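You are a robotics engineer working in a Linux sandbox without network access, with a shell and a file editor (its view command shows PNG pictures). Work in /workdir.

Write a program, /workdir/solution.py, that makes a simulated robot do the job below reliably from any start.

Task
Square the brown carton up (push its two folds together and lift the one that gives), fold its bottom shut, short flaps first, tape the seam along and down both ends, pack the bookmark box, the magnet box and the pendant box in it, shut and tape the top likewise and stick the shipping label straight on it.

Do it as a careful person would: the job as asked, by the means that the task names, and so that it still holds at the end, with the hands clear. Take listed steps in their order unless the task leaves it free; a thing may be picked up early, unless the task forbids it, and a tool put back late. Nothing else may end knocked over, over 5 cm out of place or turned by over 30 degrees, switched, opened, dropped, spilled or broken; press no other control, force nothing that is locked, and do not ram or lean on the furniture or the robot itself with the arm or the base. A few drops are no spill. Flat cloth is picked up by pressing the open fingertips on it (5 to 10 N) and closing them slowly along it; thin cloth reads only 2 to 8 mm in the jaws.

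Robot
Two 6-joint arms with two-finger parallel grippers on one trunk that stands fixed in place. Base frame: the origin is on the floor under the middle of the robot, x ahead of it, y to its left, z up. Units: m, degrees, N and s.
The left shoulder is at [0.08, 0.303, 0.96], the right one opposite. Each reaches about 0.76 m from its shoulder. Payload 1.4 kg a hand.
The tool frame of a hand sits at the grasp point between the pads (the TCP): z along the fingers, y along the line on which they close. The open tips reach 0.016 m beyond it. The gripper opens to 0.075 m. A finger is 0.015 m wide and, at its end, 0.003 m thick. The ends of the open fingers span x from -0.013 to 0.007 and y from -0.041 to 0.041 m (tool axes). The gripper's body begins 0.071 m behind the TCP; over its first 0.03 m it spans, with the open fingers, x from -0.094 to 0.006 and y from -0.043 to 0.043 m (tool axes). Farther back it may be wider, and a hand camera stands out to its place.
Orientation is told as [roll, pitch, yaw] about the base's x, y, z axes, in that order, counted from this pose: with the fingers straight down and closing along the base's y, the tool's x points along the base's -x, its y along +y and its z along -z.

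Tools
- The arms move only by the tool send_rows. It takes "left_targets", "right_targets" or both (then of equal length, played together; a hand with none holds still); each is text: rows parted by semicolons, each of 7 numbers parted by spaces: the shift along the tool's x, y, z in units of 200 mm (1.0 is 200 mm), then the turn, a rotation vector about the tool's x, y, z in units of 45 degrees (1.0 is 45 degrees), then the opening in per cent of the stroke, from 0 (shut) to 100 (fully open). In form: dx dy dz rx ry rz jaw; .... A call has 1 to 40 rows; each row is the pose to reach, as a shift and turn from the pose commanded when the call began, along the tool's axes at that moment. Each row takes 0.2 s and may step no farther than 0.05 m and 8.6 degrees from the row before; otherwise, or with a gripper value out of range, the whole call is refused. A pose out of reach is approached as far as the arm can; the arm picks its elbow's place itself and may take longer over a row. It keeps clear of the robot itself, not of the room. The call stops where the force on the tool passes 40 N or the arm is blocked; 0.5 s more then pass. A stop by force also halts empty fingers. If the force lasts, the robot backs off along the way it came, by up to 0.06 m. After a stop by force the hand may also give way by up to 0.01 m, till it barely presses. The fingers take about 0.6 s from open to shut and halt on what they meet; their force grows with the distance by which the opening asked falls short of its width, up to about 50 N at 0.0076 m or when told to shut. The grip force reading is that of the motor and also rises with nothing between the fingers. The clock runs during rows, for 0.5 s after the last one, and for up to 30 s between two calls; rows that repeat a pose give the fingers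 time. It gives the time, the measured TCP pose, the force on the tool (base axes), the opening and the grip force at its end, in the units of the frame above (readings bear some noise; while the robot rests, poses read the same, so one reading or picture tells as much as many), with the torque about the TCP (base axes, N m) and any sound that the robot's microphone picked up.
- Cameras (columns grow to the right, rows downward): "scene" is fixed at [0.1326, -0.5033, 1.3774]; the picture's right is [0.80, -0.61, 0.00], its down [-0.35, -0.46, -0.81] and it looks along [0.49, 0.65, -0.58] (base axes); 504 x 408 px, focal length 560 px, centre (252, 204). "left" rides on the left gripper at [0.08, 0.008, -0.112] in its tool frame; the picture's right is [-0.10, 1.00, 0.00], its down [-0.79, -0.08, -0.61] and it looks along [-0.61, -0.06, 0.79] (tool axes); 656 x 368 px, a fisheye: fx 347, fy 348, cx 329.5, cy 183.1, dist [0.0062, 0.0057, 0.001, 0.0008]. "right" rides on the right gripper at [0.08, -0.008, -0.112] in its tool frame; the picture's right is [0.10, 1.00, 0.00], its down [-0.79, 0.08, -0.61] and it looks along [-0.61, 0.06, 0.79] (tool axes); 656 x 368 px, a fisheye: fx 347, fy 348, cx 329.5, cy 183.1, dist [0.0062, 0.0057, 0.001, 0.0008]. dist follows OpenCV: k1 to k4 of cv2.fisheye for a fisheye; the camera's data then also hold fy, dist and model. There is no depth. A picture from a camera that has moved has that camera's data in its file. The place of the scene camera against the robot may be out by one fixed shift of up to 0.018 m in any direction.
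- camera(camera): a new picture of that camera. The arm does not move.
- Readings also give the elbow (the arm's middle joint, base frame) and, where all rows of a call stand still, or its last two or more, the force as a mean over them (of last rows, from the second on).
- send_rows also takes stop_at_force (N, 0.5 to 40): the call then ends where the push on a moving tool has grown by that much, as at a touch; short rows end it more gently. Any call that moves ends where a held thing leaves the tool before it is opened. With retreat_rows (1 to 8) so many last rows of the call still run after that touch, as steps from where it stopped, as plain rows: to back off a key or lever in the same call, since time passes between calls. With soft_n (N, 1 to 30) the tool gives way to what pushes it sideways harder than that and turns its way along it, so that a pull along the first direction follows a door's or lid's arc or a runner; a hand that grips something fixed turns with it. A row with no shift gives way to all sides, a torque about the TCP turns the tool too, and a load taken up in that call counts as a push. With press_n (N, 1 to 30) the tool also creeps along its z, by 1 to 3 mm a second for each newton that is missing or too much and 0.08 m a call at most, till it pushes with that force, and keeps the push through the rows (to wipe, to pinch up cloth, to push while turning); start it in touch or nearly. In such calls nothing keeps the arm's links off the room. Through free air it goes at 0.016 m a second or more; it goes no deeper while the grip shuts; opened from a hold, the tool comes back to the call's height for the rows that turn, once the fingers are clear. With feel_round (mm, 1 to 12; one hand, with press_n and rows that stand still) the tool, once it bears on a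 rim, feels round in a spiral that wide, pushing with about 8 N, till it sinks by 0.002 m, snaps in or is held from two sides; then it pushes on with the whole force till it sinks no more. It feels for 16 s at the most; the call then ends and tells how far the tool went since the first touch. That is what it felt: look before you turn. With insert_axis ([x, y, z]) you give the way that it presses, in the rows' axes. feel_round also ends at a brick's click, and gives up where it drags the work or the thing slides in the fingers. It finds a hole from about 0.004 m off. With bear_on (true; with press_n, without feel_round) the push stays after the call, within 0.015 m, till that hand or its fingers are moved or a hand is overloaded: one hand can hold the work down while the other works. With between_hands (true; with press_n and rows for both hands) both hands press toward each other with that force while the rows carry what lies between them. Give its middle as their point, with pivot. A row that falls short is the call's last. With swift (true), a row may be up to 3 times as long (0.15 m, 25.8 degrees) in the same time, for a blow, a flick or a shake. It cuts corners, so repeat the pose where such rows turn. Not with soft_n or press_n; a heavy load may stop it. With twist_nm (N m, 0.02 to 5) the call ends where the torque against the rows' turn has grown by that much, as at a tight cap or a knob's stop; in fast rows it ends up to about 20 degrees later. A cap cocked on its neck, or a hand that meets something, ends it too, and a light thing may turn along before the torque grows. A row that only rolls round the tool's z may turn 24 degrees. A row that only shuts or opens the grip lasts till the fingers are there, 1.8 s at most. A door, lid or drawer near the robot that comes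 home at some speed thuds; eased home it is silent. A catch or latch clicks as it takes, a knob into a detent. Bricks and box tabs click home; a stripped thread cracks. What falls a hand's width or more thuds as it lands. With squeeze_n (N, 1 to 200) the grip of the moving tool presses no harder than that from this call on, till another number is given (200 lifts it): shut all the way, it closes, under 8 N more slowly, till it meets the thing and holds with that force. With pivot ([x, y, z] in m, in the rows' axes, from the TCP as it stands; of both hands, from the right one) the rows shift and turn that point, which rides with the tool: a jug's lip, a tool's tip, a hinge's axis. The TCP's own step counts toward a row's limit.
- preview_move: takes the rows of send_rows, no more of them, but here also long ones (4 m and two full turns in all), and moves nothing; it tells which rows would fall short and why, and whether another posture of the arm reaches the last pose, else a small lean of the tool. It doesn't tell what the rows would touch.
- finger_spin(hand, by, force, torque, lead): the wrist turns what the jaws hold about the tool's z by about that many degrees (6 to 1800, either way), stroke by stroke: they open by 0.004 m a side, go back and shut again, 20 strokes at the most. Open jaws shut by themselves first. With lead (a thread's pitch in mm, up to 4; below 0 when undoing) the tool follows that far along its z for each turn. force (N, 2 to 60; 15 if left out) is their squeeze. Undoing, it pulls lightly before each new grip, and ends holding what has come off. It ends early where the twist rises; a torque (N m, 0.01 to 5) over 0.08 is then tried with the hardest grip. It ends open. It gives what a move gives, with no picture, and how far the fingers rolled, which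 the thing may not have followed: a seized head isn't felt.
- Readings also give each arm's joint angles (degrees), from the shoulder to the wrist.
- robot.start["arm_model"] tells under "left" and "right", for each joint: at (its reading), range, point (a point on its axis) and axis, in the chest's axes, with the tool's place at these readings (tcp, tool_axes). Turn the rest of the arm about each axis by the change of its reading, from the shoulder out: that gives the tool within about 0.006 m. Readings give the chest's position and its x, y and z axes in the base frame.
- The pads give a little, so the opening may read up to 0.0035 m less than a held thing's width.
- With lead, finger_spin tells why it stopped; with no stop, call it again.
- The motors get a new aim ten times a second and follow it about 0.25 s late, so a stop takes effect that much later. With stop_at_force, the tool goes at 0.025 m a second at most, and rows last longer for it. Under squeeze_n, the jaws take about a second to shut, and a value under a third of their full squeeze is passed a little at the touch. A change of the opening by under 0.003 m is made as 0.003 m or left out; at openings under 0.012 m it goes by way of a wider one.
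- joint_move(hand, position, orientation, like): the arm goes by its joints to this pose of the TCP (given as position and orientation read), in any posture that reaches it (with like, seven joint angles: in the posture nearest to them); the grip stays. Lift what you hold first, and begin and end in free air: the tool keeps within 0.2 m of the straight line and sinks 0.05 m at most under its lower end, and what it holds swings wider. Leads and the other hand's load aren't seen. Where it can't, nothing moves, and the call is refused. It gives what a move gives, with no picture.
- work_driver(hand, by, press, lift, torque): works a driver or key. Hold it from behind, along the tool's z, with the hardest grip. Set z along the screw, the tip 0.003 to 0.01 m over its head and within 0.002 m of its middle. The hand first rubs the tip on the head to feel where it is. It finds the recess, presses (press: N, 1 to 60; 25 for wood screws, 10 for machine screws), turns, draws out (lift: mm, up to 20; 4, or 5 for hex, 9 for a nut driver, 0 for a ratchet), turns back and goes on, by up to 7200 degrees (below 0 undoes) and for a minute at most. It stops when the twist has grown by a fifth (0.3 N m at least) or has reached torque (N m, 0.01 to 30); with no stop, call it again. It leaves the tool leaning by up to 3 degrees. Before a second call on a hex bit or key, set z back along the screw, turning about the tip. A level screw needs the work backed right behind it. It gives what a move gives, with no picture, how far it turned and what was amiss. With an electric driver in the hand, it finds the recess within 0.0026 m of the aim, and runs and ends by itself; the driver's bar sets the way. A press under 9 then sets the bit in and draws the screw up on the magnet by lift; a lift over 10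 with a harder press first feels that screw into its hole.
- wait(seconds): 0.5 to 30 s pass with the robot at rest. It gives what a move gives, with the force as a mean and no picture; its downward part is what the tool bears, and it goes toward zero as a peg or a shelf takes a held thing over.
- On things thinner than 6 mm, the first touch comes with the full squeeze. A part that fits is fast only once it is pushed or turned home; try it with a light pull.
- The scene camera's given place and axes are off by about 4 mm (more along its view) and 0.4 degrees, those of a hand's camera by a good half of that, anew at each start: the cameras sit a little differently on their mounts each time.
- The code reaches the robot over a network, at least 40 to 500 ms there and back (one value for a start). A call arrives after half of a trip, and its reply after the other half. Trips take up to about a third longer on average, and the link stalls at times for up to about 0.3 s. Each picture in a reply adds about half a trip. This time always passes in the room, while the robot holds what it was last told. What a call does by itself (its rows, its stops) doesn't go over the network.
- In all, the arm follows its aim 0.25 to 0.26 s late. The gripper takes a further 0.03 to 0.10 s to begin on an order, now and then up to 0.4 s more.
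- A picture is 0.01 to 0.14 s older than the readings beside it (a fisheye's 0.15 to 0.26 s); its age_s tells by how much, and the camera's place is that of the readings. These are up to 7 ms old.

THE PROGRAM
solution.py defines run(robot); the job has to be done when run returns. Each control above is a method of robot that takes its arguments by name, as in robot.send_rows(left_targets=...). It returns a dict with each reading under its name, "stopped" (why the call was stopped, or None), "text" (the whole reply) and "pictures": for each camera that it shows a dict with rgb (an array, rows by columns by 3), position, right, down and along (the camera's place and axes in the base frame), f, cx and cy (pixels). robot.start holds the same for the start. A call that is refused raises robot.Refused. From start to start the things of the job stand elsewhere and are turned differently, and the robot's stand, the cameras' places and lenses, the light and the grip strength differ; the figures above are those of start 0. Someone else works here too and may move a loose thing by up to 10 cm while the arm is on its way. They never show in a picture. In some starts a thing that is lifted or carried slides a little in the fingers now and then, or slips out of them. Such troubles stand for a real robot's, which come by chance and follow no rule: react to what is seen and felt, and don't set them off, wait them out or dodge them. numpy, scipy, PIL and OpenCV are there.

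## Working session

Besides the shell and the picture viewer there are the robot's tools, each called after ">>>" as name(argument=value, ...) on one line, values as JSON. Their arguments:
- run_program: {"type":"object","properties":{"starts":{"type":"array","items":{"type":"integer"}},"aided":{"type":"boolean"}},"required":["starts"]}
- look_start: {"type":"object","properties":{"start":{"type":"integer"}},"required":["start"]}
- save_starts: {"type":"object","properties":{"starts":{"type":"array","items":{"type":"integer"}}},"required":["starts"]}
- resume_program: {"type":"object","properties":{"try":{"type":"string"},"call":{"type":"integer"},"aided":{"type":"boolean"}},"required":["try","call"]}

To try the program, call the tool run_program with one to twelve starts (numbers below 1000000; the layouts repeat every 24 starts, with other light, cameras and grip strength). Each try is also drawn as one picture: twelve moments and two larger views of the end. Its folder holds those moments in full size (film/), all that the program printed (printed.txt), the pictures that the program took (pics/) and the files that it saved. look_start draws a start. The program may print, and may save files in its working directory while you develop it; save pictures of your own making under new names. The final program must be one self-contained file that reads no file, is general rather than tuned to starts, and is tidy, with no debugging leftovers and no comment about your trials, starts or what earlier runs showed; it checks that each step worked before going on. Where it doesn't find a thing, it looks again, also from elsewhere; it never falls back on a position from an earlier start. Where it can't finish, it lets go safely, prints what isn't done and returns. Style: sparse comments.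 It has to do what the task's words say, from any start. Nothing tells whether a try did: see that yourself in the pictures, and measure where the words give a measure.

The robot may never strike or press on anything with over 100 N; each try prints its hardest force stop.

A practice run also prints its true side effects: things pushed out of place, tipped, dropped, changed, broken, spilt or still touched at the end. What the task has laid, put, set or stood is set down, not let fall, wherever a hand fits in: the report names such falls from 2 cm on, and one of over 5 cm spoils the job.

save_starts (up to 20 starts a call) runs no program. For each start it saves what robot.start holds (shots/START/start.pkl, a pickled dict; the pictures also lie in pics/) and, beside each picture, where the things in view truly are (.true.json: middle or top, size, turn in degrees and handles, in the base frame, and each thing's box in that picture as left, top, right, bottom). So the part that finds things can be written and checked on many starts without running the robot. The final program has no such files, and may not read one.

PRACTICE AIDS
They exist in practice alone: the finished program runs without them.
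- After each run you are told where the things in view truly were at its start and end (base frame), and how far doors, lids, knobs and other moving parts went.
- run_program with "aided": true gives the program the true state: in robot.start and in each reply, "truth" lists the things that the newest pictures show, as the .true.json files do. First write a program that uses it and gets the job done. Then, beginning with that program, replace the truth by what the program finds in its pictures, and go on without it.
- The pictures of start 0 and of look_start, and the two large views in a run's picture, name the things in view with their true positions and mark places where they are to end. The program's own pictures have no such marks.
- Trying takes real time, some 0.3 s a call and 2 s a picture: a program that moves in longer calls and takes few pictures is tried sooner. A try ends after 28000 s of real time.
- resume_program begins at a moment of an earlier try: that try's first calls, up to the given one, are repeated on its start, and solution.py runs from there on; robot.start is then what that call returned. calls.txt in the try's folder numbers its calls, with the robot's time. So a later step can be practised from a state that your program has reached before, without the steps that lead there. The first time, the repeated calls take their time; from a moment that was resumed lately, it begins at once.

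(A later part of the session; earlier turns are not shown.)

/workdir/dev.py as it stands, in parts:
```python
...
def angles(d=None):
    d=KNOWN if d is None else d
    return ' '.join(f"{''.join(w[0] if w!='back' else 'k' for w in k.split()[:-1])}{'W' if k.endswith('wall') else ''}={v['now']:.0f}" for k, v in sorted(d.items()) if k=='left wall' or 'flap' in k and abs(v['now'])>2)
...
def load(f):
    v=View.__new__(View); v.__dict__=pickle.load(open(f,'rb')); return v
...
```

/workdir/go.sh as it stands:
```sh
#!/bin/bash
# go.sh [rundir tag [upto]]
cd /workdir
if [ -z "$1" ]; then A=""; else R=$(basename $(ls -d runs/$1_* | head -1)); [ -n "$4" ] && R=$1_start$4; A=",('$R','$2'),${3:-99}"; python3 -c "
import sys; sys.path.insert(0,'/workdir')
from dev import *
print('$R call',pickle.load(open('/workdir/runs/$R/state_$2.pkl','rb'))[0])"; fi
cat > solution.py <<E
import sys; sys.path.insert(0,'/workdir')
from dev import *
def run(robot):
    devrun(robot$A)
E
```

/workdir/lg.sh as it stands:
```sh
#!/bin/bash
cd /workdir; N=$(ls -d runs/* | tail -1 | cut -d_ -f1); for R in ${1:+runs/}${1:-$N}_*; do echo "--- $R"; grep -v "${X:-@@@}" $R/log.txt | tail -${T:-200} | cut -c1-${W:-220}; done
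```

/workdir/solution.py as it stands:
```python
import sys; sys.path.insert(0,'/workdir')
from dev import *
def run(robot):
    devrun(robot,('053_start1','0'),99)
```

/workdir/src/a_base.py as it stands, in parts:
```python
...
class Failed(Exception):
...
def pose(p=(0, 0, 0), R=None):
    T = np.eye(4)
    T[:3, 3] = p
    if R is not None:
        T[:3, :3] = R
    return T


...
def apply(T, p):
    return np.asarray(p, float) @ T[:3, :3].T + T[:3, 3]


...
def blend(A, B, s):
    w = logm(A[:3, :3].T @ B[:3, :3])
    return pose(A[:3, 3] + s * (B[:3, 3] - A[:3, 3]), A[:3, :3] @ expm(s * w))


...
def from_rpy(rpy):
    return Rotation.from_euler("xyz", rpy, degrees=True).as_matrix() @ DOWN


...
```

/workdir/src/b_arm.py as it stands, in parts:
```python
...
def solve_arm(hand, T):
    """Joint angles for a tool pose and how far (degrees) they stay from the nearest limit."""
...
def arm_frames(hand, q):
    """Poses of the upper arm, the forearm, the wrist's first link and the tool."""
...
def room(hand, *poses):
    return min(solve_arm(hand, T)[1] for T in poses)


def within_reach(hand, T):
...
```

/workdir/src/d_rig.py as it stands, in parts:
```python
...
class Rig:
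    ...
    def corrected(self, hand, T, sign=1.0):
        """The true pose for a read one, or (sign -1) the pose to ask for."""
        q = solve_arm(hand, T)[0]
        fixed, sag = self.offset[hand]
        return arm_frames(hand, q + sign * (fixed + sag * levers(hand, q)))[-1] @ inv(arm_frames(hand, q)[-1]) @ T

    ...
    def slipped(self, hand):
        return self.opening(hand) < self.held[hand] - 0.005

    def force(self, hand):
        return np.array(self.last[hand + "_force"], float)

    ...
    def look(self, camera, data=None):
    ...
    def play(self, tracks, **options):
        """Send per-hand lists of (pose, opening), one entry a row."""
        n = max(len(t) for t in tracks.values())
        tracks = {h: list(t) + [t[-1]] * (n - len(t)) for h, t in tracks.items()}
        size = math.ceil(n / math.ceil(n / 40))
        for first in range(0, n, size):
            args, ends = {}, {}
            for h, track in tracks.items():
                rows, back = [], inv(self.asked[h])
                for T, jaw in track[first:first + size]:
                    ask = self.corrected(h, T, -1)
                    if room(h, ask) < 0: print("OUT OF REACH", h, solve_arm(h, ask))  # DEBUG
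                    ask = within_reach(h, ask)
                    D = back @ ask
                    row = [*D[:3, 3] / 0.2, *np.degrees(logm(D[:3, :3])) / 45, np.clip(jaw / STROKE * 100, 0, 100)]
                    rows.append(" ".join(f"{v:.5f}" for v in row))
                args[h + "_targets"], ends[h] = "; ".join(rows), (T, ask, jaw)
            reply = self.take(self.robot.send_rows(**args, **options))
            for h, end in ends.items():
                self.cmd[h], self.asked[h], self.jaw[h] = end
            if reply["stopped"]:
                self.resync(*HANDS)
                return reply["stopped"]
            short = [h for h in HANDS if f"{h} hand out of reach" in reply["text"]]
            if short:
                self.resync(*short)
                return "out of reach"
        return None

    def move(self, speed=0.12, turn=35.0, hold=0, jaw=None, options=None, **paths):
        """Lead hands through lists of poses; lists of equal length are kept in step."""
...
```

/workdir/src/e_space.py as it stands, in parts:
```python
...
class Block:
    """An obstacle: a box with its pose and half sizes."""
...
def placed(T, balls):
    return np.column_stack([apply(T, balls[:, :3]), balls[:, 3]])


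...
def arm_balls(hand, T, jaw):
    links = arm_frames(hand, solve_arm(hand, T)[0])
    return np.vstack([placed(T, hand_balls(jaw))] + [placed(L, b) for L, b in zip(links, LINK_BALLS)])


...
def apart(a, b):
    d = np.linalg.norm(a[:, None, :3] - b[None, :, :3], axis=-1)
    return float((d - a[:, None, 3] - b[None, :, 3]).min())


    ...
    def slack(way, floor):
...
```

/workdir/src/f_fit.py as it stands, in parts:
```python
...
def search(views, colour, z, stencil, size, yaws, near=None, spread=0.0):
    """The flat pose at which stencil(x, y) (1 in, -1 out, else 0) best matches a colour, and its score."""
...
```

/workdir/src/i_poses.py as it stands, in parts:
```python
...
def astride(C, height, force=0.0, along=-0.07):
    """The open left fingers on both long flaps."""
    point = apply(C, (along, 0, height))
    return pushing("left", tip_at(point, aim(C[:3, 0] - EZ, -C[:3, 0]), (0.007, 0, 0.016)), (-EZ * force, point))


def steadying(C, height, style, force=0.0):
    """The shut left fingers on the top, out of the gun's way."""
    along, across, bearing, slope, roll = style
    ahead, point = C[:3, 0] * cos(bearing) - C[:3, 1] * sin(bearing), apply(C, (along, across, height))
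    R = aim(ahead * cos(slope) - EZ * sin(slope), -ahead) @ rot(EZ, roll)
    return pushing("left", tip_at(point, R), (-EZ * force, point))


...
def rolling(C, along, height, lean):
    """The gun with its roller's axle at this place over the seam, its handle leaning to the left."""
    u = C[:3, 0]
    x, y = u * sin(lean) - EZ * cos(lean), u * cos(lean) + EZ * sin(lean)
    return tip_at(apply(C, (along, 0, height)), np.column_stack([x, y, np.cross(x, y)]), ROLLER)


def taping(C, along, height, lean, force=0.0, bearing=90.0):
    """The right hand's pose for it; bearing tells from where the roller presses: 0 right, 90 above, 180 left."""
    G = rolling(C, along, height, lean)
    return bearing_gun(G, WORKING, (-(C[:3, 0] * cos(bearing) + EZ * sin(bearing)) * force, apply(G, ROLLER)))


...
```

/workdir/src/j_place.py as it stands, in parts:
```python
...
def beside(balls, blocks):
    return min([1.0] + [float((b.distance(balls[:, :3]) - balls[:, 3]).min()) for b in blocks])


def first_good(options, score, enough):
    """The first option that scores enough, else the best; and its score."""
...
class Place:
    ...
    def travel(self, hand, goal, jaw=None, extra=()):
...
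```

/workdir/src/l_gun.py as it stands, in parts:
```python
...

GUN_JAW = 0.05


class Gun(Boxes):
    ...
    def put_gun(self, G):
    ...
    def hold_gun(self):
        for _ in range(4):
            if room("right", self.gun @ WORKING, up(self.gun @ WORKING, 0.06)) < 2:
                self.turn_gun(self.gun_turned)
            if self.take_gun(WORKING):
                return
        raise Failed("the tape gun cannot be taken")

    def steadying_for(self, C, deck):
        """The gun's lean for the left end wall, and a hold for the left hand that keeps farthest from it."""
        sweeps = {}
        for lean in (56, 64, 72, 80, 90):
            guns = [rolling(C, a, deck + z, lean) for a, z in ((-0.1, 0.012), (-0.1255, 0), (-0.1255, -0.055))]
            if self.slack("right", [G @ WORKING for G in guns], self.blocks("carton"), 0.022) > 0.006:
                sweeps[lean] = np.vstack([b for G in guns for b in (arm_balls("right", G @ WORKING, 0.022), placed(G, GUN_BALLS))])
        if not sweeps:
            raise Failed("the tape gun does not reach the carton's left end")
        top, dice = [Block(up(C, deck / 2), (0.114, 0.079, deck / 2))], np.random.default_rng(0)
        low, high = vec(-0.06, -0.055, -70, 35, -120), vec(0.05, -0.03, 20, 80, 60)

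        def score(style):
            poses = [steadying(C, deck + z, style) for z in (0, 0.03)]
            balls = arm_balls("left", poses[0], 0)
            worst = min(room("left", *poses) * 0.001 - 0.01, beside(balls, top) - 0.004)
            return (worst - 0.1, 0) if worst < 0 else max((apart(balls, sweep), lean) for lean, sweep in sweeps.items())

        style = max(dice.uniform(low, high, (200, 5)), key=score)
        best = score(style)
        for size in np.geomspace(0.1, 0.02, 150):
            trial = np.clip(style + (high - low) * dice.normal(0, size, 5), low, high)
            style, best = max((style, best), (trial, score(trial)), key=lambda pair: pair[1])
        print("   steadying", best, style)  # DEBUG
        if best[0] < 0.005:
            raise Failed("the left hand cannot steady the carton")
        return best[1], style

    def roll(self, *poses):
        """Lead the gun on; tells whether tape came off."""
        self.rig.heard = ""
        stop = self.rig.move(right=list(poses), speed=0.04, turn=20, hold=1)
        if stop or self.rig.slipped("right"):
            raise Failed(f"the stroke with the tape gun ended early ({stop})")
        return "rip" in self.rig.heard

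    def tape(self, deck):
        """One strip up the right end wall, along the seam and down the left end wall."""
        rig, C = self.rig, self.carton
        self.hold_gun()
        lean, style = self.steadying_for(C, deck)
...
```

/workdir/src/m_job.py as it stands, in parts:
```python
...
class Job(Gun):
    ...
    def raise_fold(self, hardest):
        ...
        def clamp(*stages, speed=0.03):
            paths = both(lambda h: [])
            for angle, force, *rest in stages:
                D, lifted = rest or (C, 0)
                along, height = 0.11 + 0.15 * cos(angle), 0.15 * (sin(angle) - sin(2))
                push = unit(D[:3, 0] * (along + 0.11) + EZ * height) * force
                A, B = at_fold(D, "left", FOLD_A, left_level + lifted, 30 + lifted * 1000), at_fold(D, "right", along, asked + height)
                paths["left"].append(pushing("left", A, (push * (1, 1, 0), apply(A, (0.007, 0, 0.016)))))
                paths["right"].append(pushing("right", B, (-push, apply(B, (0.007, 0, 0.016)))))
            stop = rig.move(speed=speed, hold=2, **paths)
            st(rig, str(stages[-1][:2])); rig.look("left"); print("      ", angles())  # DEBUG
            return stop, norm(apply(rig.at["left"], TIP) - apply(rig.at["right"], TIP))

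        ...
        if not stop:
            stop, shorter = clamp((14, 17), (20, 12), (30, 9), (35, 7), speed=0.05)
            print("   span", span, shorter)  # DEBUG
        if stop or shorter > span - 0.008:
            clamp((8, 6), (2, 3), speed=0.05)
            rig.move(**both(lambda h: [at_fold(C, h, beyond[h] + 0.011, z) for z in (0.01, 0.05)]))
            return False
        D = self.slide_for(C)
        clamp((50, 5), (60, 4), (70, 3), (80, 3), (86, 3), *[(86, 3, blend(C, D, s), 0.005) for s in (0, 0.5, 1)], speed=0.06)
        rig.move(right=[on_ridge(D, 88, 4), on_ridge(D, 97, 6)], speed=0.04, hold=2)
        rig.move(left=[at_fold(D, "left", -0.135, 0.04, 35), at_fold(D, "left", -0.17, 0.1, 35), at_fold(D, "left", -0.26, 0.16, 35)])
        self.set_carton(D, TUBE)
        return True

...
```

```bash
cd /workdir && python3 - <<'EOF'
s=open('src/m_job.py').read()
s=s.replace("""        clamp((50, 5), (60, 4), (70, 3), (80, 3), (86, 3), *[(86, 3, blend(C, D, s), 0.005) for s in (0, 0.5, 1)], speed=0.06)
""","""        clamp((50, 5), (60, 4), (70, 3), (80, 3), (86, 3), speed=0.06)
        clamp((86, 1.5, C, 0.012))
        clamp(*[(86, 2.5, blend(C, D, s), 0.012) for s in (0.5, 1)], speed=0.05)
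""")
s=s.replace("30 + lifted * 1000)","30 + lifted * 400)")
open('src/m_job.py','w').write(s)
EOF
./go.sh 054 1
```

```text
054_start1 call 116
```

>>> resume_program(try="054_start1", call=116, aided=true)

```text
start 1: the program ran to its end; ended at 467 s after 124 calls; force stops 0; side effects: order gun is still touched; picture: runs/055_start1/film.png
truly, at the start (base frame, m): brown carton middle [0.359, -0.075, 0.742], turned -83.0 degrees; bookmark box middle [0.398, 0.344, 0.751], turned 74.0 degrees; brown carton inside top [0.315, -0.081, 0.818], turned -83.0 degrees; magnet box middle [0.403, 0.149, 0.755], turned -177.0 degrees; pendant box middle [0.579, -0.071, 0.757], turned 59.0 degrees; shipping label middle [0.54, 0.128, 0.815], turned -110.0 degrees; brown carton left bottom flap middle [0.27, -0.051, 0.748], turned to 0.0 degrees (shut 90.0, open 0.0); brown carton left wall middle [0.354, -0.04, 0.748], turned to 2.0 degrees (shut 90.0, open 0.0); brown carton front bottom flap middle [0.271, -0.087, 0.742], turned to 0.0 degrees (shut 90.0, open 0.0); brown carton back wall middle [0.378, -0.224, 0.751], turned to 178.0 degrees (shut 90.0, open 0.0); brown carton back bottom flap middle [0.29, -0.235, 0.751], turned to 0.0 degrees (shut 90.0, open 0.0); brown carton left top flap middle [0.439, -0.03, 0.748], turned to 0.0 degrees (shut 90.0, open 0.0); brown carton front top flap middle [0.447, -0.064, 0.742], turned to 0.0 degrees (shut 90.0, open 0.0); brown carton right bottom flap middle [0.298, -0.27, 0.744], turned to -0.0 degrees (shut 90.0, open 0.0); brown carton right wall middle [0.383, -0.259, 0.744], turned to 2.0 degrees (shut 90.0, open 0.0); brown carton back top flap middle [0.466, -0.212, 0.751], turned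 to 0.0 degrees (shut 90.0, open 0.0)
truly, at the end (base frame, m): brown carton middle [0.339, 0.039, 0.878], turned -116.0 degrees; bookmark box middle [0.398, 0.344, 0.751], turned 74.0 degrees; brown carton inside top [0.41, 0.01, 0.922], turned -116.0 degrees; magnet box middle [0.403, 0.153, 0.755], turned -180.0 degrees; pendant box middle [0.582, -0.261, 0.757], turned 7.0 degrees; shipping label middle [0.54, 0.128, 0.815], turned -110.0 degrees; red tape gun middle [0.449, 0.151, 0.952], turned -95.0 degrees; brown carton left wall middle [0.457, 0.104, 0.865], turned to 89.5 degrees (shut 90.0, open 0.0); brown carton left bottom flap middle [0.442, 0.075, 0.916], turned to 90.0 degrees (shut 90.0, open 0.0); brown carton left top flap middle [0.452, 0.095, 0.781], turned to 1.3 degrees (shut 90.0, open 0.0); brown carton front bottom flap middle [0.376, 0.028, 0.928], turned to 90.3 degrees (shut 90.0, open 0.0); label feeder middle [0.564, 0.119, 0.777], turned -110.0 degrees; brown carton back bottom flap middle [0.444, -0.007, 0.929], turned to 90.0 degrees (shut 90.0, open 0.0); brown carton back wall middle [0.476, -0.03, 0.878], turned to 90.5 degrees (shut 90.0, open 0.0); brown carton front top flap middle [0.335, 0.03, 0.79], turned to 1.5 degrees (shut 90.0, open 0.0); brown carton right bottom flap middle [0.378, -0.056, 0.933], turned to 90.0 degrees (shut 90.0, open 0.0)
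truly, parts that move: brown carton left bottom flap turns from 90 (shut) to 0 (open) degrees: 0 at the start, 0 to 136 on the way, 90 at the end; brown carton left wall turns from 90 (shut) to 0 (open) degrees: 2 at the start, 2 to 135 on the way, 89.5 at the end; brown carton front bottom flap turns from 90 (shut) to 0 (open) degrees: 0 at the start, -0.4 to 90.3 on the way, 90.3 at the end; brown carton back wall turns from 90 (shut) to 0 (open) degrees: 178 at the start, 45 to 178 on the way, 90.5 at the end; brown carton back bottom flap turns from 90 (shut) to 0 (open) degrees: 0 at the start, 0 to 90 on the way, 90 at the end; brown carton left top flap turns from 90 (shut) to 0 (open) degrees: 0 at the start, 0 to 1.3 on the way, 1.3 at the end; brown carton front top flap turns from 90 (shut) to 0 (open) degrees: 0 at the start, -0.5 to 1.9 on the way, 1.5 at the end; brown carton right bottom flap turns from 90 (shut) to 0 (open) degrees: -0 at the start, -0 to 142.2 on the way, 90 at the end
```

```bash
cd /workdir && X="^\[#1[34]\|^       lW=2$" ./lg.sh
```

```text
--- runs/055_start1
-- 2 squaring the carton up
   felt {'left': (np.float64(0.0004814981699687859), np.float64(-0.00019999999999999792)), 'right': (np.float64(-0.0002787791575602494), np.float64(-0.0025999999999999973))}
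       lW=8
       lW=8
       lW=33
   span 0.3743173758691347 0.3592837146186931
       lW=87
[#150 247s] (86, 1.5) | l p=[0.331 0.065 0.765] e=[-3.  6. -6.] F=[ 0.3  0.1 -2.9] o=0.0 | r p=[ 0.372 -0.186  0.91 ] e=[ 4. -1.  2.] F=[-1.3 -1.7  3.1] o=0.0
       lW=87
[#152 250s] (86, 2.5) | l p=[ 0.343 -0.022  0.765] e=[-5. 11. -9.] F=[-1.3  3.9  0.4] o=0.0 | r p=[ 0.383 -0.272  0.909] e=[ 5. -1.  1.] F=[-2.  -0.8  5.2] o=0.0
       lW=88
      fit right [-9.5  9.  -1.1 -2.4 -2.9] 75/74
      fit left [ 3.6  1.  -0.9 -3.1 -2.8] 83/91
   carton true-in-frame [ 2. -4. 79.] yaw -0.4 z-axis [0. 0. 1.] lW=92 | b -9 9 0.3 | m -3 8 0.2 | p 3 11 -7.0 | gun 4 3 0.9
   cpu 3
== 2 done at call 165, 292 s
-- 3 standing it bottom up
      fit left [ 1.  -1.7 -2.8 -1.9 -7.5] 72/82
      fit right [-3.7 -2.  -0.9 -3.  -5.3] 79/88
   carton true-in-frame [  6.   1. 126.] yaw 0.4 z-axis [ 1.   -0.03  0.  ] lW=92 | b -9 9 0.3 | m -3 8 0.2 | p 3 11 -7.0 | gun 4 3 0.9
   cpu 2
== 3 done at call 178, 318 s
-- 4 shutting and taping its bottom
[#183 352s] short | l p=[ 0.412 -0.054  0.887] e=[  6. -27.  15.] F=[-1.4 -7.4 16.6] o=0.0 | r p=[ 0.405 -0.206  0.883] e=[ 5. 18. 10.] F=[-1.4 10.1 19.1] o=0.0
       lb=136 lW=91 rb=142
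     goal 10 F 3.0 [np.float64(11.0), np.float64(9.0)] kb=9 fb=9 lb=83 lW=92 rb=86
     goal 20 F 2.3 [np.float64(17.0), np.float64(15.0)] kb=14 fb=15 lb=83 lW=91 rb=86
     goal 26 F 3.0 [np.float64(22.0), np.float64(21.0)] kb=19 fb=20 lb=83 lW=90 rb=86
     goal 32 F 3.9 [np.float64(24.0), np.float64(28.0)] kb=25 fb=22 lb=84 lW=90 rb=86
     goal 36 F 5.1 [np.float64(29.0), np.float64(33.0)] kb=28 fb=27 lb=84 lW=90 rb=86
     goal 41 F 6.1 [np.float64(36.0), np.float64(36.0)] kb=30 fb=35 lb=85 lW=90 rb=86
     goal 46 F 7.2 [np.float64(43.0), np.float64(43.0)] kb=37 fb=43 lb=86 lW=90 rb=86
     goal 53 F 7.5 [np.float64(50.0), np.float64(51.0)] kb=45 fb=51 lb=87 lW=90 rb=87
     goal 60 F 7.7 [np.float64(59.0), np.float64(59.0)] kb=54 fb=60 lb=88 lW=89 rb=88
     goal 69 F 7.5 [np.float64(69.0), np.float64(66.0)] kb=62 fb=70 lb=89 lW=89 rb=88
     goal 78 F 7.4 [np.float64(75.0), np.float64(81.0)] kb=79 fb=76 lb=89 lW=89 rb=89
     goal 88 F 6.5 [np.float64(87.0), np.float64(89.0)] kb=89 fb=86 lb=90 lW=89 rb=90
   steadying (0.04752731171742892, 90) [  0.019  -0.055 -16.33   56.581 -51.54 ]
   !#226 {'heard': 'rip, rip'}
   !#227 {'heard': 'snap'}
OUT OF REACH right (array([ 67.712,  87.238,  16.017, -15.062, 161.156, -76.825]), -12.828566047028941)
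OUT OF REACH right (array([ 67.841,  85.539,  16.017, -13.363, 161.284, -74.248]), -15.096463460985106)
OUT OF REACH right (array([ 67.964,  83.87 ,  16.017, -11.693, 161.407, -71.67 ]), -17.54059593169107)
OUT OF REACH right (array([ 67.964,  83.87 ,  16.017, -11.693, 161.407, -71.67 ]), -17.54059593169107)
Traceback (most recent call last):
  File "/workdir/dev.py", line 91, in devrun
  File "/workdir/src/m_job.py", line 311, in <lambda>
  File "/workdir/src/m_job.py", line 233, in seal
  File "/workdir/src/l_gun.py", line 137, in tape
  File "/workdir/src/d_rig.py", line 123, in move
  File "/workdir/src/d_rig.py", line 92, in play
  File "/workdir/dev.py", line 50, in call
Refused: row 5 steps farther than a row can; nothing moved
[#239 467s] END | l p=[0.4   0.39  1.152] e=[ 1. -1. -2.] F=[1.5 0.1 1. ] o=0.0 | r p=[0.448 0.198 0.925] e=[ 3.  1. 21.] F=[ 0.5 -0.7 15.9] o=23.0
   carton true-in-frame [-133.  -25.  138.] yaw -24.2 z-axis [ 0.9  -0.44  0.  ] kb=90 fb=90 lb=90 lW=90 rb=90 | b -9 9 0.3 | m -3 4 3.2 | p 3 11 -7.0 | gun NONE
```

```bash
cd /workdir && cat > tx.py <<'EOF'
import sys,re,glob
R=sorted(glob.glob('/workdir/runs/'+sys.argv[1]+'*'))[-1]; a,b=int(sys.argv[2]),int(sys.argv[3])
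for blk in re.split(r'(?m)^#',open(R+'/texts.txt').read())[1:]:
    n=int(blk.split()[0])
    if a<=n<=b:
        g=lambda k:(re.search(k+r': (.*)',blk) or [0,''])[1].replace(', ',' ')
        print(n,g('t'),'L',g('left_position'),g('left_force'),g('left_opening'),'R',g('right_position'),g('right_orientation'),g('right_force'),g('right_opening'),g('heard'),(re.search('stopped.{60}',blk) or [''])[0])
EOF
python3 tx.py 055 212 240; ls runs/055_start1/film
```

```text
213 387.4 L [0.3951 -0.1167 0.9435] [-0.9 -2.4 5.0] 0.0 R [0.4437 -0.1578 0.936] [36.3 -19.5 -6.2] [3.1 1.1 4.8] 0.0  
214 390.3 L [0.3571 -0.1231 1.0318] [0.3 -0.2 -1.9] 0.0 R [0.4865 -0.1475 1.0289] [37.7 -25.3 -6.1] [-3.0 0.0 -1.6] 0.0  
215 394.8 L [0.357 -0.1232 1.0317] [0.2 0.5 -1.5] 0.0 R [0.4399 -0.5377 0.8882] [0.2 0.1 -144.7] [-2.4 1.5 -0.1] 0.075  
216 395.9 L [0.357 -0.1232 1.0316] [0.8 -0.9 -1.1] 0.0 R [0.4399 -0.5378 0.8882] [0.2 0.1 -144.7] [-1.8 1.0 0.9] 0.075  
218 397.5 L [0.357 -0.1232 1.0316] [0.5 0.7 -1.6] 0.0 R [0.4157 -0.5651 0.8229] [0.1 0.0 -144.7] [0.3 -2.1 -0.2] 0.06  
219 400.6 L [0.357 -0.1232 1.0317] [-0.6 -0.1 -0.5] 0.0 R [0.4158 -0.566 0.7651] [0.1 0.0 -144.4] [-0.7 1.6 0.5] 0.051  
220 403.0 L [0.357 -0.1232 1.0317] [1.0 -1.0 -0.7] 0.0 R [0.4161 -0.5657 0.7652] [0.2 0.0 -144.4] [0.6 -1.3 1.9] 0.0219  
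221 404.9 L [0.357 -0.1232 1.0317] [-0.3 -0.1 -0.8] 0.0 R [0.4174 -0.5645 0.802] [0.5 0.2 -144.3] [-0.3 -0.4 -4.6] 0.0219  
222 416.0 L [0.357 -0.1232 1.0317] [0.4 -0.9 -1.3] 0.0 R [0.4226 -0.3273 1.0633] [118.1 -86.6 -121.5] [-1.2 0.3 -2.7] 0.0219  
223 418.8 L [0.4306 -0.0593 1.021] [-3.7 1.8 -1.9] 0.075 R [0.4226 -0.3272 1.0632] [118.0 -86.6 -121.3] [-1.0 -0.5 -2.9] 0.0219  
224 422.4 L [0.4287 -0.0612 0.938] [-2.1 0.3 12.6] 0.075 R [0.4226 -0.3272 1.0632] [118.0 -86.6 -121.3] [-1.3 0.0 -2.8] 0.0219  
225 424.6 L [0.4287 -0.0612 0.9381] [-1.0 0.6 12.1] 0.075 R [0.425 -0.2907 1.0538] [115.2 -86.1 -118.2] [-1.6 -3.6 -4.7] 0.0219  
226 427.1 L [0.4289 -0.0607 0.938] [-0.3 0.0 12.6] 0.075 R [0.4265 -0.2866 1.1144] [118.4 -84.3 -120.4] [0.0 -4.2 -3.1] 0.0218 rip rip 
227 431.7 L [0.4282 -0.0606 0.9378] [-0.4 0.4 13.5] 0.075 R [0.4201 -0.1979 1.0654] [-46.3 -75.3 40.4] [-2.5 -4.7 -6.0] 0.0218 snap 
228 433.8 L [0.4332 -0.0198 0.9854] [-0.1 -0.3 -1.8] 0.075 R [0.4237 -0.1851 1.0733] [-30.0 -80.4 26.2] [-1.7 -1.4 -5.9] 0.0219  
229 437.2 L [0.4097 0.3865 1.1558] [0.4 1.0 0.8] 0.0 R [0.4238 -0.1849 1.0735] [-29.3 -80.5 25.5] [-1.3 -0.5 -5.1] 0.0219  
230 443.1 L [0.4096 0.3866 1.1558] [1.3 0.0 -0.2] 0.0 R [0.4359 -0.0144 1.0767] [-86.3 -44.4 76.2] [-4.9 -10.4 0.7] 0.0219  
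231 448.7 L [0.4096 0.3866 1.1558] [1.7 -0.5 1.8] 0.0 R [0.4494 0.1412 0.961] [-90.3 -3.3 86.3] [-1.7 -3.4 2.8] 0.0218  
232 452.6 L [0.3649 -0.1434 0.9671] [1.6 -1.3 0.5] 0.0 R [0.4491 0.1415 0.961] [-90.3 -3.3 86.4] [-1.6 -3.1 2.2] 0.0218  
233 455.1 L [0.3595 -0.1265 0.9158] [0.2 -1.0 0.5] 0.0 R [0.4491 0.1415 0.961] [-90.3 -3.3 86.4] [-0.8 -3.6 2.0] 0.0218  
234 456.9 L [0.3595 -0.1265 0.9158] [1.5 -0.3 -0.1] 0.0 R [0.4522 0.1614 0.9529] [-89.9 -0.1 82.5] [-1.1 -3.7 -2.8] 0.0218  
235 459.3 L [0.3595 -0.1265 0.9158] [0.2 -0.5 -0.3] 0.0 R [0.4532 0.1637 0.9226] [-90.5 9.1 82.1] [-1.2 -3.5 17.9] 0.0224  
236 461.0 L [0.3587 -0.1273 0.9165] [0.8 -0.5 2.3] 0.0 R [0.4564 0.1842 0.924] [-91.1 7.2 84.9] [0.8 -0.6 16.8] 0.023  
237 462.8 L [0.3673 -0.1426 0.9698] [0.5 -0.1 -0.4] 0.0 R [0.4559 0.1878 0.9231] [-91.0 7.5 86.2] [1.2 -0.4 14.7] 0.023  
238 466.7 L [0.4106 0.3851 1.1543] [1.5 0.1 1.0] 0.0 R [0.4559 0.1887 0.9227] [-91.0 7.6 86.5] [0.5 -0.7 15.9] 0.023  
00_124s.png
01_150s.png
02_196s.png
03_219s.png
04_259s.png
05_308s.png
06_365s.png
07_369s.png
08_373s.png
09_376s.png
10_422s.png
11_467s.png
```

View /workdir/runs/055_start1/film.png

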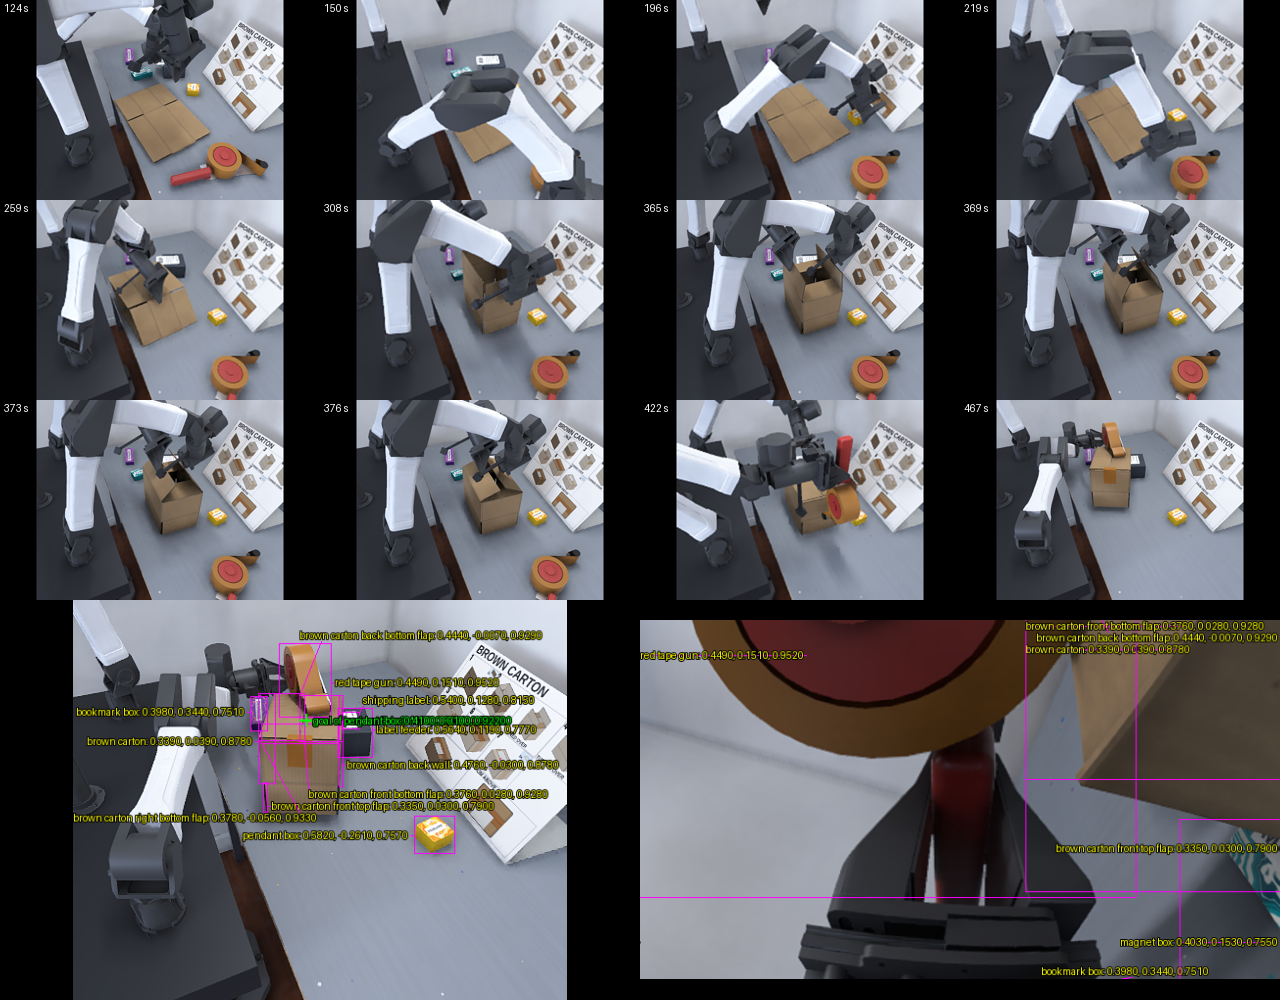

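```bash
cd /workdir && grep -n "def gcmd\|def gpose\|def groll\|def gstroke\|def tape" -A12 olddev.py | cut -c1-220 | head -50; cat runs/043_start1/log.txt | cut -c1-230 | head -40; ls runs/043_start1; cat runs/043_start1/solution.py 2>/dev/null | cut -c1-250
```

```text
122:def gcmd(p,psi,phi,F=(0,0,0)):
123-    G=gunpose(np.asarray(p,float),psi,phi)
124-    return pushing('right',G@HREV,(EZ*4.7,apply(G,(0.025,-0.005,-0.003))),(np.asarray(F,float),np.asarray(p,float)))
125-def gst(rig,tag):
126-    G=rig.at['right']@inv(HREV); p=apply(G,ROLLER)
127-    print(f"[#{rig.robot.n}] {tag} roller={p.round(3)} gx={G[:3,0].round(2)} F={rig.force('right')-vec(0,0,-4.7)} o={rig.opening('right')*1000:.1f}",rig.last['stopped'] or '',[v for k,v in rig.last.items() if 'sound'
128-def csnap(rig,cam,name=None):
129-    v=rig.look(cam); d=truth(rig.seen); c=d.get('brown carton'); g=d.get('red tape gun')
130-    if name: keep(v,name)
131-    print('     ',name,c and (c['centre'],c['yaw'],c['tilt']),g and (g['centre'],g['tilt']),[k for k in d if 'tape' in k and 'gun' not in k])
132-    return v
133-def kframe(d):
134-    l,r=vec(*d['left wall']['centre']),vec(*d['right wall']['centre'])
[#143 256s] grip | r p=[ 0.432 -0.543  0.769] e=[0. 1. 3.] 0.3d F=[ 0.3 -0.4  2.2] o=21.8
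    gun {'centre': [0.436, -0.498, 0.837], 'size': [0.307, 0.125, 0.058], 'yaw': 57.0, 'tilt': 2, 'foot_top_z': [0.803, 0.871], 'handles': [[0.4, -0.586, 0.84]]} []
[#145 258s] lifted | l p=[ 0.371 -0.017  0.937] e=[ 13. -16.  17.] 5.8d F=[-0.3  0.1  9.3] o=75.0 | r p=[ 0.429 -0.546  0.841] e=[-2. -2. -3.] 1.3d F=[-1.  -0.4 -6.5] o=21.8
[#146] ready roller=[ 0.46  -0.245  0.872] gx=[-0.  0. -1.] F=[ 2.2 -0.2  1. ] o=21.8  []
[#147 265s] hold | l p=[ 0.369 -0.016  0.934] e=[ 20. -24.  24.] 9.3d F=[ 1.4 -1.8 11.5] o=74.6
      None c=[ 0.398 -0.087  0.866] yaw=-68 uz=0.00 vz=-1.00 kb=87 fb=87 lb=90 lW=90 rb=90 
   !#149 {'heard': 'rip'}
[#149] wall roller=[ 0.444 -0.202  0.869] gx=[ 0.    0.01 -1.  ] F=[ 3.4 -4.9  2.2] o=21.8  ['rip']
     [0.124 0.001 0.129] [ 0.8 -1.  11.1]
      a10 c=[ 0.398 -0.086  0.866] yaw=-68 uz=0.00 vz=-1.00 kb=88 fb=88 lb=90 lW=90 rb=90 
      a11 c=[ 0.398 -0.086  0.866] yaw=-68 uz=0.00 vz=-1.00 kb=88 fb=88 lb=90 lW=90 rb=90 
   !#152 {'heard': 'rip'}
[#152] up roller=[ 0.442 -0.188  0.927] gx=[-0.    0.04 -1.  ] F=[ 0.8 -1.8  2.2] o=21.8  ['rip']
     [0.11  0.004 0.187] [ 1.7 -1.7  9.1]
      a20 c=[ 0.396 -0.084  0.866] yaw=-68 uz=0.00 vz=-1.00 kb=90 fb=90 lb=90 lW=90 rb=90 
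      a21 c=[ 0.396 -0.084  0.866] yaw=-68 uz=0.00 vz=-1.00 kb=90 fb=90 lb=90 lW=90 rb=90 
   !#155 {'heard': 'rip'}
[#155] corner roller=[ 0.428 -0.174  0.927] gx=[-0.02 -0.01 -1.  ] F=[ 1.2 -0.9  9.4] o=21.8  ['rip']
     [ 0.092 -0.004  0.187] [ 1.2 -1.6  8.3]
      a30 c=[ 0.396 -0.084  0.866] yaw=-68 uz=0.00 vz=-1.00 kb=90 fb=90 lb=90 lW=90 rb=90 
      a31 c=[ 0.396 -0.084  0.866] yaw=-68 uz=0.00 vz=-1.00 kb=90 fb=90 lb=90 lW=90 rb=90 
   !#158 {'heard': 'rip, rip'}
[#158] top roller=[ 0.404 -0.114  0.927] gx=[-0.01 -0.03 -1.  ] F=[ 0.1 -1.   9.6] o=21.8  ['rip, rip']
     [ 0.027 -0.004  0.187] [ 0.8 -2.2  9.5]
      a40 c=[ 0.396 -0.084  0.866] yaw=-68 uz=0.00 vz=-1.00 kb=90 fb=90 lb=90 lW=90 rb=90 
      a41 c=[ 0.396 -0.084  0.866] yaw=-68 uz=0.00 vz=-1.00 kb=90 fb=90 lb=90 lW=90 rb=90 
a10.pkl
a10.png
a11.pkl
a11.png
a20.pkl
a20.png
a21.pkl
a21.png
a30.pkl
a30.png
a31.pkl
a31.png
a40.pkl
a40.png
a41.pkl
a41.png
calls.txt
film
film.png
log.txt
pics
printed.txt
solution.py
states.pkl
texts.txt
import sys; sys.path.insert(0,'/workdir')
from dev import *
def run(robot):
    rig=devrig(robot,1,('041_start1',140))
    C=level(kframe(KNOWN)); u,v=C[:3,0],C[:3,1]; top=0.181; psi=heading(-u)
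    B=[Block(shifted(C,EZ*0.09),(0.114,0.079,0.095))]
    for i in range(3):
        g=KNOWN['red tape gun']; take_gun(rig,flat_pose(*g['centre'][:2],g['yaw'],0.769),B); st(rig,'lifted')
        if rig.opening('right')>0.015: break
    T=gcmd(apply(C,(0.17,0,0.13)),psi,0)
    rig.move(right=joint_line('right',solve_arm('right',rig.cmd['right'])[0],solve_arm('right',T)[0])[:-1]+[T],hold=2); gst(rig,'ready')
    rig.move(left=lhold(C,-0.07,top,13),speed=0.04,hold=1); st(rig,'hold',['left']); flaps(rig)
    P=lambda a,z:apply(C,(a,0,z))
    def step(tag,poses,name,cams=('scene',)):
        rig.move(right=poses,speed=0.04,hold=2); gst(rig,tag); print('    ',apply(inv(C),apply(rig.at['right']@inv(HREV),ROLLER)).round(3),rig.force('left'))
        for i,c in enumerate(cams): flaps(rig,f'a{name}{i}',(c,))
    step('wall',[gcmd(P(0.1255,top-0.055),psi,0,-u*5)],1,('scene','left'))
    step('up',[gcmd(P(0.1255,top-0.0),psi,0,-u*5)],2,('scene','left'))
    step('corner',[gcmd(P(0.1135+0.012*cos(t),top+0.012*sin(t)),psi,0,-(u*cos(t)+EZ*sin(t))*(5+t/20)) for t in (30,60,90)]+[gcmd(P(0.09,top+0.012),psi,0,-EZ*10)],3,('scene','left'))
    step('top',[gcmd(P(0.02,top+0.012),psi,0,-EZ*10)],4,('scene','left'))
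```

```bash
cd /workdir && cat > rl.py <<'EOF'
# roller / tips in the carton frame: rl.py run first last staterun statetag
from dev import *
import re
R=sorted(glob.glob('/workdir/runs/'+sys.argv[1]+'*'))[-1]; a,b=int(sys.argv[2]),int(sys.argv[3])
n,J,B,K=pickle.load(open(sorted(glob.glob('/workdir/runs/'+sys.argv[4]+'*'))[-1]+f'/state_{sys.argv[5]}.pkl','rb'))
rig=Rig.__new__(Rig); rig.__dict__.update(B); C=J['carton']
for blk in re.split(r'(?m)^#',open(R+'/texts.txt').read())[1:]:
    n=int(blk.split()[0])
    if a<=n<=b:
        g=lambda k:(re.search(k+r': (.*)',blk) or [0,''])[1]
        H={h:rig.corrected(h,pose(eval(g(h+'_position')),from_rpy(eval(g(h+'_orientation'))))) for h in HANDS}
        G=inv(C)@H['right']@inv(WORKING)
        print(n,'roller',(apply(G,ROLLER)*1000).round(),'lean %.0f'%math.degrees(math.atan2(G[0,0],-G[2,0])),'F',(vec(*eval(g('right_force')))+EZ*4.7)@C[:3,:3],'| Ltip',(apply(inv(C)@H['left'],TIP)*1000).round(),vec(*eval(g('left_force')))@C[:3,:3],g('heard'))
EOF
python3 rl.py 055 222 232 055 3
```

```text
222 roller [161.   2. 135.] lean -0 F [-0.253 -1.211  2.   ] | Ltip [ -2. -63. 276.] [ 0.884  0.435 -1.3  ] 
223 roller [160.   2. 135.] lean -0 F [ 0.539 -0.98   1.8  ] | Ltip [-63.   0. 267.] [-1.654 -3.767 -1.9  ] 
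224 roller [160.   2. 135.] lean -0 F [ 0.051 -1.299  1.9  ] | Ltip [-61.  -2. 184.] [-0.218 -2.11  12.6  ] 
225 roller [122.   2. 126.] lean -1 F [ 3.66  -1.458  0.   ] | Ltip [-61.  -2. 184.] [-0.56  -1.023 12.1  ] 
226 roller [113.   6. 188.] lean -2 F [4.197 0.164 1.6  ] | Ltip [-61.  -2. 184.] [ 0.012 -0.3   12.6  ] rip, rip
227 roller [ 76. -47. 141.] lean 14 F [ 4.794 -2.314 -1.3  ] | Ltip [-61.  -2. 183.] [-0.384 -0.415 13.5  ] snap
228 roller [ 45. -38. 147.] lean 8 F [ 1.465 -1.644 -1.2  ] | Ltip [-103.    1.  231.] [ 0.304 -0.088 -1.8  ] 
229 roller [ 44. -38. 147.] lean 8 F [ 0.55  -1.279 -0.4  ] | Ltip [-523.  -35.  405.] [-1.015  0.361  0.8  ] 
230 roller [ -5. -29. 192.] lean 49 F [10.583 -4.49   5.4  ] | Ltip [-523.  -35.  405.] [-0.051  1.299 -0.2  ] 
231 roller [-92.  -2. 191.] lean 90 F [ 3.464 -1.566  7.5  ] | Ltip [-523.  -35.  405.] [0.433 1.718 1.8  ] 
232 roller [-93.  -2. 191.] lean 90 F [ 3.16  -1.478  6.9  ] | Ltip [ 18. -57. 209.] [1.237 1.65  0.5  ] 
```

```bash
cd /workdir && python3 - <<'EOF'
s=open('src/d_rig.py').read()
s=s.replace("""                rows, back = [], inv(self.asked[h])
                for T, jaw in track[first:first + size]:
                    ask = self.corrected(h, T, -1)
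                    if room(h, ask) < 0: print("OUT OF REACH", h, solve_arm(h, ask))  # DEBUG
                    ask = within_reach(h, ask)
""","""                rows, ask, back = [], self.asked[h], inv(self.asked[h])
                for T, jaw in track[first:first + size]:
                    if room(h, self.corrected(h, T, -1)) < 0: print("OUT OF REACH", h, solve_arm(h, T)[0].round())  # DEBUG
                    goal = within_reach(h, self.corrected(h, T, -1))
                    ask = blend(ask, goal, 1 / max(1.0, *np.divide(gap(ask, goal), (0.049, 8.5))))
""")
open('src/d_rig.py','w').write(s)
s=open('src/l_gun.py').read()
i=s.index("    def steadying_for")
s=s[:i]+'''    def steadying_for(self, C, deck):
        """The gun's lean for the left end wall, and two poses for the left hand clear of it: one waiting, one holding."""
        sweeps, blocks = {}, self.blocks("carton")
        for lean in (56, 62, 68, 74, 80, 86):
            guns = [rolling(C, a, deck + z, lean) for a, z in ((-0.1, 0.012), (-0.13, 0), (-0.13, -0.057))]
            body = np.vstack([placed(G, GUN_BALLS) for G in guns])
            if min(self.slack("right", [G @ WORKING for G in guns], blocks, 0.022), beside(body, blocks)) > 0.006:
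                sweeps[lean] = np.vstack([body] + [arm_balls("right", G @ WORKING, 0.022) for G in guns])
        if not sweeps:
            raise Failed("the tape gun does not reach the carton's left end")
        top, dice = [Block(up(C, deck / 2), (0.114, 0.079, deck / 2))], np.random.default_rng(0)
        low, high = vec(-0.06, -0.055, -70, 35, -120), vec(0.05, -0.03, 20, 80, 60)

        def score(style):
            poses = [steadying(C, deck + z, style) for z in (0, 0.03)]
            balls = arm_balls("left", poses[0], 0)
            worst = min(room("left", *poses) * 0.001 - 0.01, beside(balls, top) - 0.004)
            if worst < 0:
                return worst - 0.1, 0
            return max((min(apart(balls, sweep), 0.04) - 0.0003 * abs(lean - 68), lean) for lean, sweep in sweeps.items())

        style = max(dice.uniform(low, high, (200, 5)), key=score)
        best = score(style)
        for size in np.geomspace(0.1, 0.02, 150):
            trial = np.clip(style + (high - low) * dice.normal(0, size, 5), low, high)
            style, best = max((style, best), (trial, score(trial)), key=lambda pair: pair[1])
        print("   steadying", best, style)  # DEBUG
        if best[0] < 0.003:
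            raise Failed("the left hand cannot steady the carton")
        waits = [arm_frames("left", vec(a, b, 85, 55, 90, 0))[-1] for a in (10, 0, -8, -15) for b in (-10, -25)]
        aside = first_good(waits, lambda T: self.slack("left", [T], blocks, partner=sweeps[best[1]]), 0.04)[0]
        return best[1], aside, style

    def roller(self):
        return apply(inv(self.carton) @ self.rig.at["right"] @ inv(WORKING), ROLLER)

    def roll(self, *keys):
        """Lead the gun through keys of taping(); tells whether that ran out tape in one piece."""
        rig, rig.heard = self.rig, ""
        stop = rig.move(right=[taping(self.carton, *key) for key in keys], speed=0.04, turn=20, hold=1)
        print("     roll", (self.roller() * 1000).round(), (rig.force("right") + EZ * 4.7) @ self.carton[:3, :3], rig.heard)  # DEBUG
        return not stop and not rig.slipped("right") and "rip" in rig.heard and "snap" not in rig.heard

    def first_half(self, deck):
        """Up the right end wall and along the seam, while the left hand keeps the flaps down."""
        rig, C, axle = self.rig, self.carton, deck + 0.012
        self.travel("right", taping(C, END + 0.035, deck - TAIL + 0.01, 0))
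        self.travel("left", astride(C, deck + 0.08), jaw=STROKE)
        rig.move(left=[astride(C, deck + 0.015), astride(C, deck, 13)], speed=0.04, hold=1)
        self.roll((END + 0.004, deck - TAIL, 0), (END, deck - TAIL, 0, 5.5, 0))
        good = (self.roll((END, deck - 0.005, 0, 5.5, 0), (END - 0.005, axle, 0, 4.5, 15), (0.098, axle + 0.002, 0, 4, 75))
                and self.roller()[2] > deck + 0.002 and self.roll((0.09, axle, 0, 9), (0.01, axle, 0, 10)))
        if not good:
            along, _, height = self.roller()
            self.roll((along + 0.012, height + 0.005, 0), (along + 0.02, deck + 0.1, 0))
        rig.move(left=[astride(C, deck + 0.005), astride(C, deck + 0.05, along=-0.11)], speed=0.08)
        return good

    def second_half(self, deck, lean, aside, style):
        """On along the seam and down the left end wall, where the left hand steadies the carton."""
        rig, C, axle = self.rig, self.carton, deck + 0.012
        self.bulk = ((0, 0, deck / 2), (HALF_L, HALF_W, deck / 2))
        self.travel("left", aside, jaw=0.0)
        good = self.roll((-0.04, axle, lean * 0.15, 9), (-0.075, axle, lean * 0.5, 8), (-0.09, axle, lean, 7))
        if good:
            self.travel("left", steadying(C, deck + 0.03, style))
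            rig.move(left=[steadying(C, deck + 0.002, style), steadying(C, deck, style, 11)], speed=0.04, hold=1)
            self.roll((-0.11, axle, lean, 6), (-END - 0.005, axle - 0.004, lean, 4), (-END, deck - 0.012, lean, 5.5, 180))
            good = self.roller()[2] < deck + 0.002 and self.roll((-END, deck - TAIL, lean, 5.5, 180))
            self.roll((-END - 0.012, self.roller()[2], lean))
            rig.move(left=[steadying(C, deck + 0.002, style), steadying(C, deck + 0.035, style)], speed=0.06)
            self.travel("left", aside)
        self.roll((-0.15, max(self.roller()[2], deck - 0.03), lean), (-0.15, deck + 0.03, lean * 0.7), (-0.13, deck + 0.085, lean * 0.4))
        return good

    def tape(self, deck):
        """One strip from wall to wall, torn off as the gun leaves; tells whether it is whole."""
        self.hold_gun()
        plan = self.steadying_for(self.carton, deck)
        good = self.first_half(deck) and self.second_half(deck, *plan)
        self.rig.look("scene"); print("   taped", good, angles())  # DEBUG
        self.put_gun(self.gun_place)
        return good
'''
s=s.replace("GUN_JAW = 0.05\n","GUN_JAW = 0.05\nEND, TAIL = HALF_L + 0.012, 0.057\n")
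open('src/l_gun.py','w').write(s)
EOF
./go.sh 055 3
```

```text
055_start1 call 178
```

>>> resume_program(try="055_start1", call=178, aided=true)

```text
start 1: the program ran to its end; ended at 471 s after 61 calls; force stops 0; side effects: none; picture: runs/056_start1/film.png
truly, at the start (base frame, m): brown carton middle [0.359, -0.075, 0.742], turned -83.0 degrees; bookmark box middle [0.398, 0.344, 0.751], turned 74.0 degrees; brown carton inside top [0.315, -0.081, 0.818], turned -83.0 degrees; magnet box middle [0.403, 0.149, 0.755], turned -177.0 degrees; pendant box middle [0.579, -0.071, 0.757], turned 59.0 degrees; shipping label middle [0.54, 0.128, 0.815], turned -110.0 degrees; brown carton left bottom flap middle [0.27, -0.051, 0.748], turned to 0.0 degrees (shut 90.0, open 0.0); brown carton left wall middle [0.354, -0.04, 0.748], turned to 2.0 degrees (shut 90.0, open 0.0); brown carton front bottom flap middle [0.271, -0.087, 0.742], turned to 0.0 degrees (shut 90.0, open 0.0); brown carton back wall middle [0.378, -0.224, 0.751], turned to 178.0 degrees (shut 90.0, open 0.0); brown carton back bottom flap middle [0.29, -0.235, 0.751], turned to 0.0 degrees (shut 90.0, open 0.0); brown carton left top flap middle [0.439, -0.03, 0.748], turned to 0.0 degrees (shut 90.0, open 0.0); brown carton front top flap middle [0.447, -0.064, 0.742], turned to 0.0 degrees (shut 90.0, open 0.0); brown carton right bottom flap middle [0.298, -0.27, 0.744], turned to -0.0 degrees (shut 90.0, open 0.0); brown carton right wall middle [0.383, -0.259, 0.744], turned to 2.0 degrees (shut 90.0, open 0.0); brown carton back top flap middle [0.466, -0.212, 0.751], turned to 0.0 degrees (shut 90.0, open 0.0)
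truly, at the end (base frame, m): brown carton middle [0.294, 0.18, 0.866], turned -149.0 degrees; bookmark box middle [0.396, 0.346, 0.751], turned 73.0 degrees; brown carton inside top [0.333, 0.114, 0.911], turned -149.0 degrees; magnet box middle [0.427, 0.228, 0.755], turned 122.0 degrees; pendant box middle [0.582, -0.261, 0.757], turned 7.0 degrees; shipping label middle [0.54, 0.128, 0.815], turned -110.0 degrees; red tape gun middle [0.446, -0.517, 0.769], turned 39.0 degrees; brown carton front bottom flap middle [0.31, 0.154, 0.94], turned to 53.1 degrees (shut 90.0, open 0.0); brown carton left bottom flap middle [0.399, 0.152, 0.914], turned to 88.1 degrees (shut 90.0, open 0.0); brown carton back bottom flap middle [0.362, 0.075, 0.942], turned to 49.2 degrees (shut 90.0, open 0.0); brown carton left wall middle [0.431, 0.173, 0.866], turned to 91.4 degrees (shut 90.0, open 0.0); brown carton right bottom flap middle [0.272, 0.078, 0.914], turned to 88.3 degrees (shut 90.0, open 0.0); brown carton back wall middle [0.377, 0.05, 0.866], turned to 88.6 degrees (shut 90.0, open 0.0); brown carton left top flap middle [0.43, 0.172, 0.782], turned to 1.4 degrees (shut 90.0, open 0.0); brown carton right wall middle [0.239, 0.057, 0.866], turned to 91.4 degrees (shut 90.0, open 0.0); brown carton back top flap middle [0.377, 0.05, 0.778], turned to -0.6 degrees (shut 90.0, open 0.0)
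truly, parts that move: brown carton left bottom flap turns from 90 (shut) to 0 (open) degrees: 0 at the start, 0 to 136 on the way, 88.1 at the end; brown carton left wall turns from 90 (shut) to 0 (open) degrees: 2 at the start, 2 to 135 on the way, 91.4 at the end; brown carton front bottom flap turns from 90 (shut) to 0 (open) degrees: 0 at the start, 0 to 90.3 on the way, 53.1 at the end; brown carton back wall turns from 90 (shut) to 0 (open) degrees: 178 at the start, 45 to 178 on the way, 88.6 at the end; brown carton back bottom flap turns from 90 (shut) to 0 (open) degrees: 0 at the start, 0 to 84.6 on the way, 49.2 at the end; brown carton left top flap turns from 90 (shut) to 0 (open) degrees: 0 at the start, 0 to 1.4 on the way, 1.4 at the end; brown carton front top flap turns from 90 (shut) to 0 (open) degrees: 0 at the start, -0.1 to 2.7 on the way, 1.8 at the end; brown carton right bottom flap turns from 90 (shut) to 0 (open) degrees: -0 at the start, -0 to 143.3 on the way, 88.3 at the end
```

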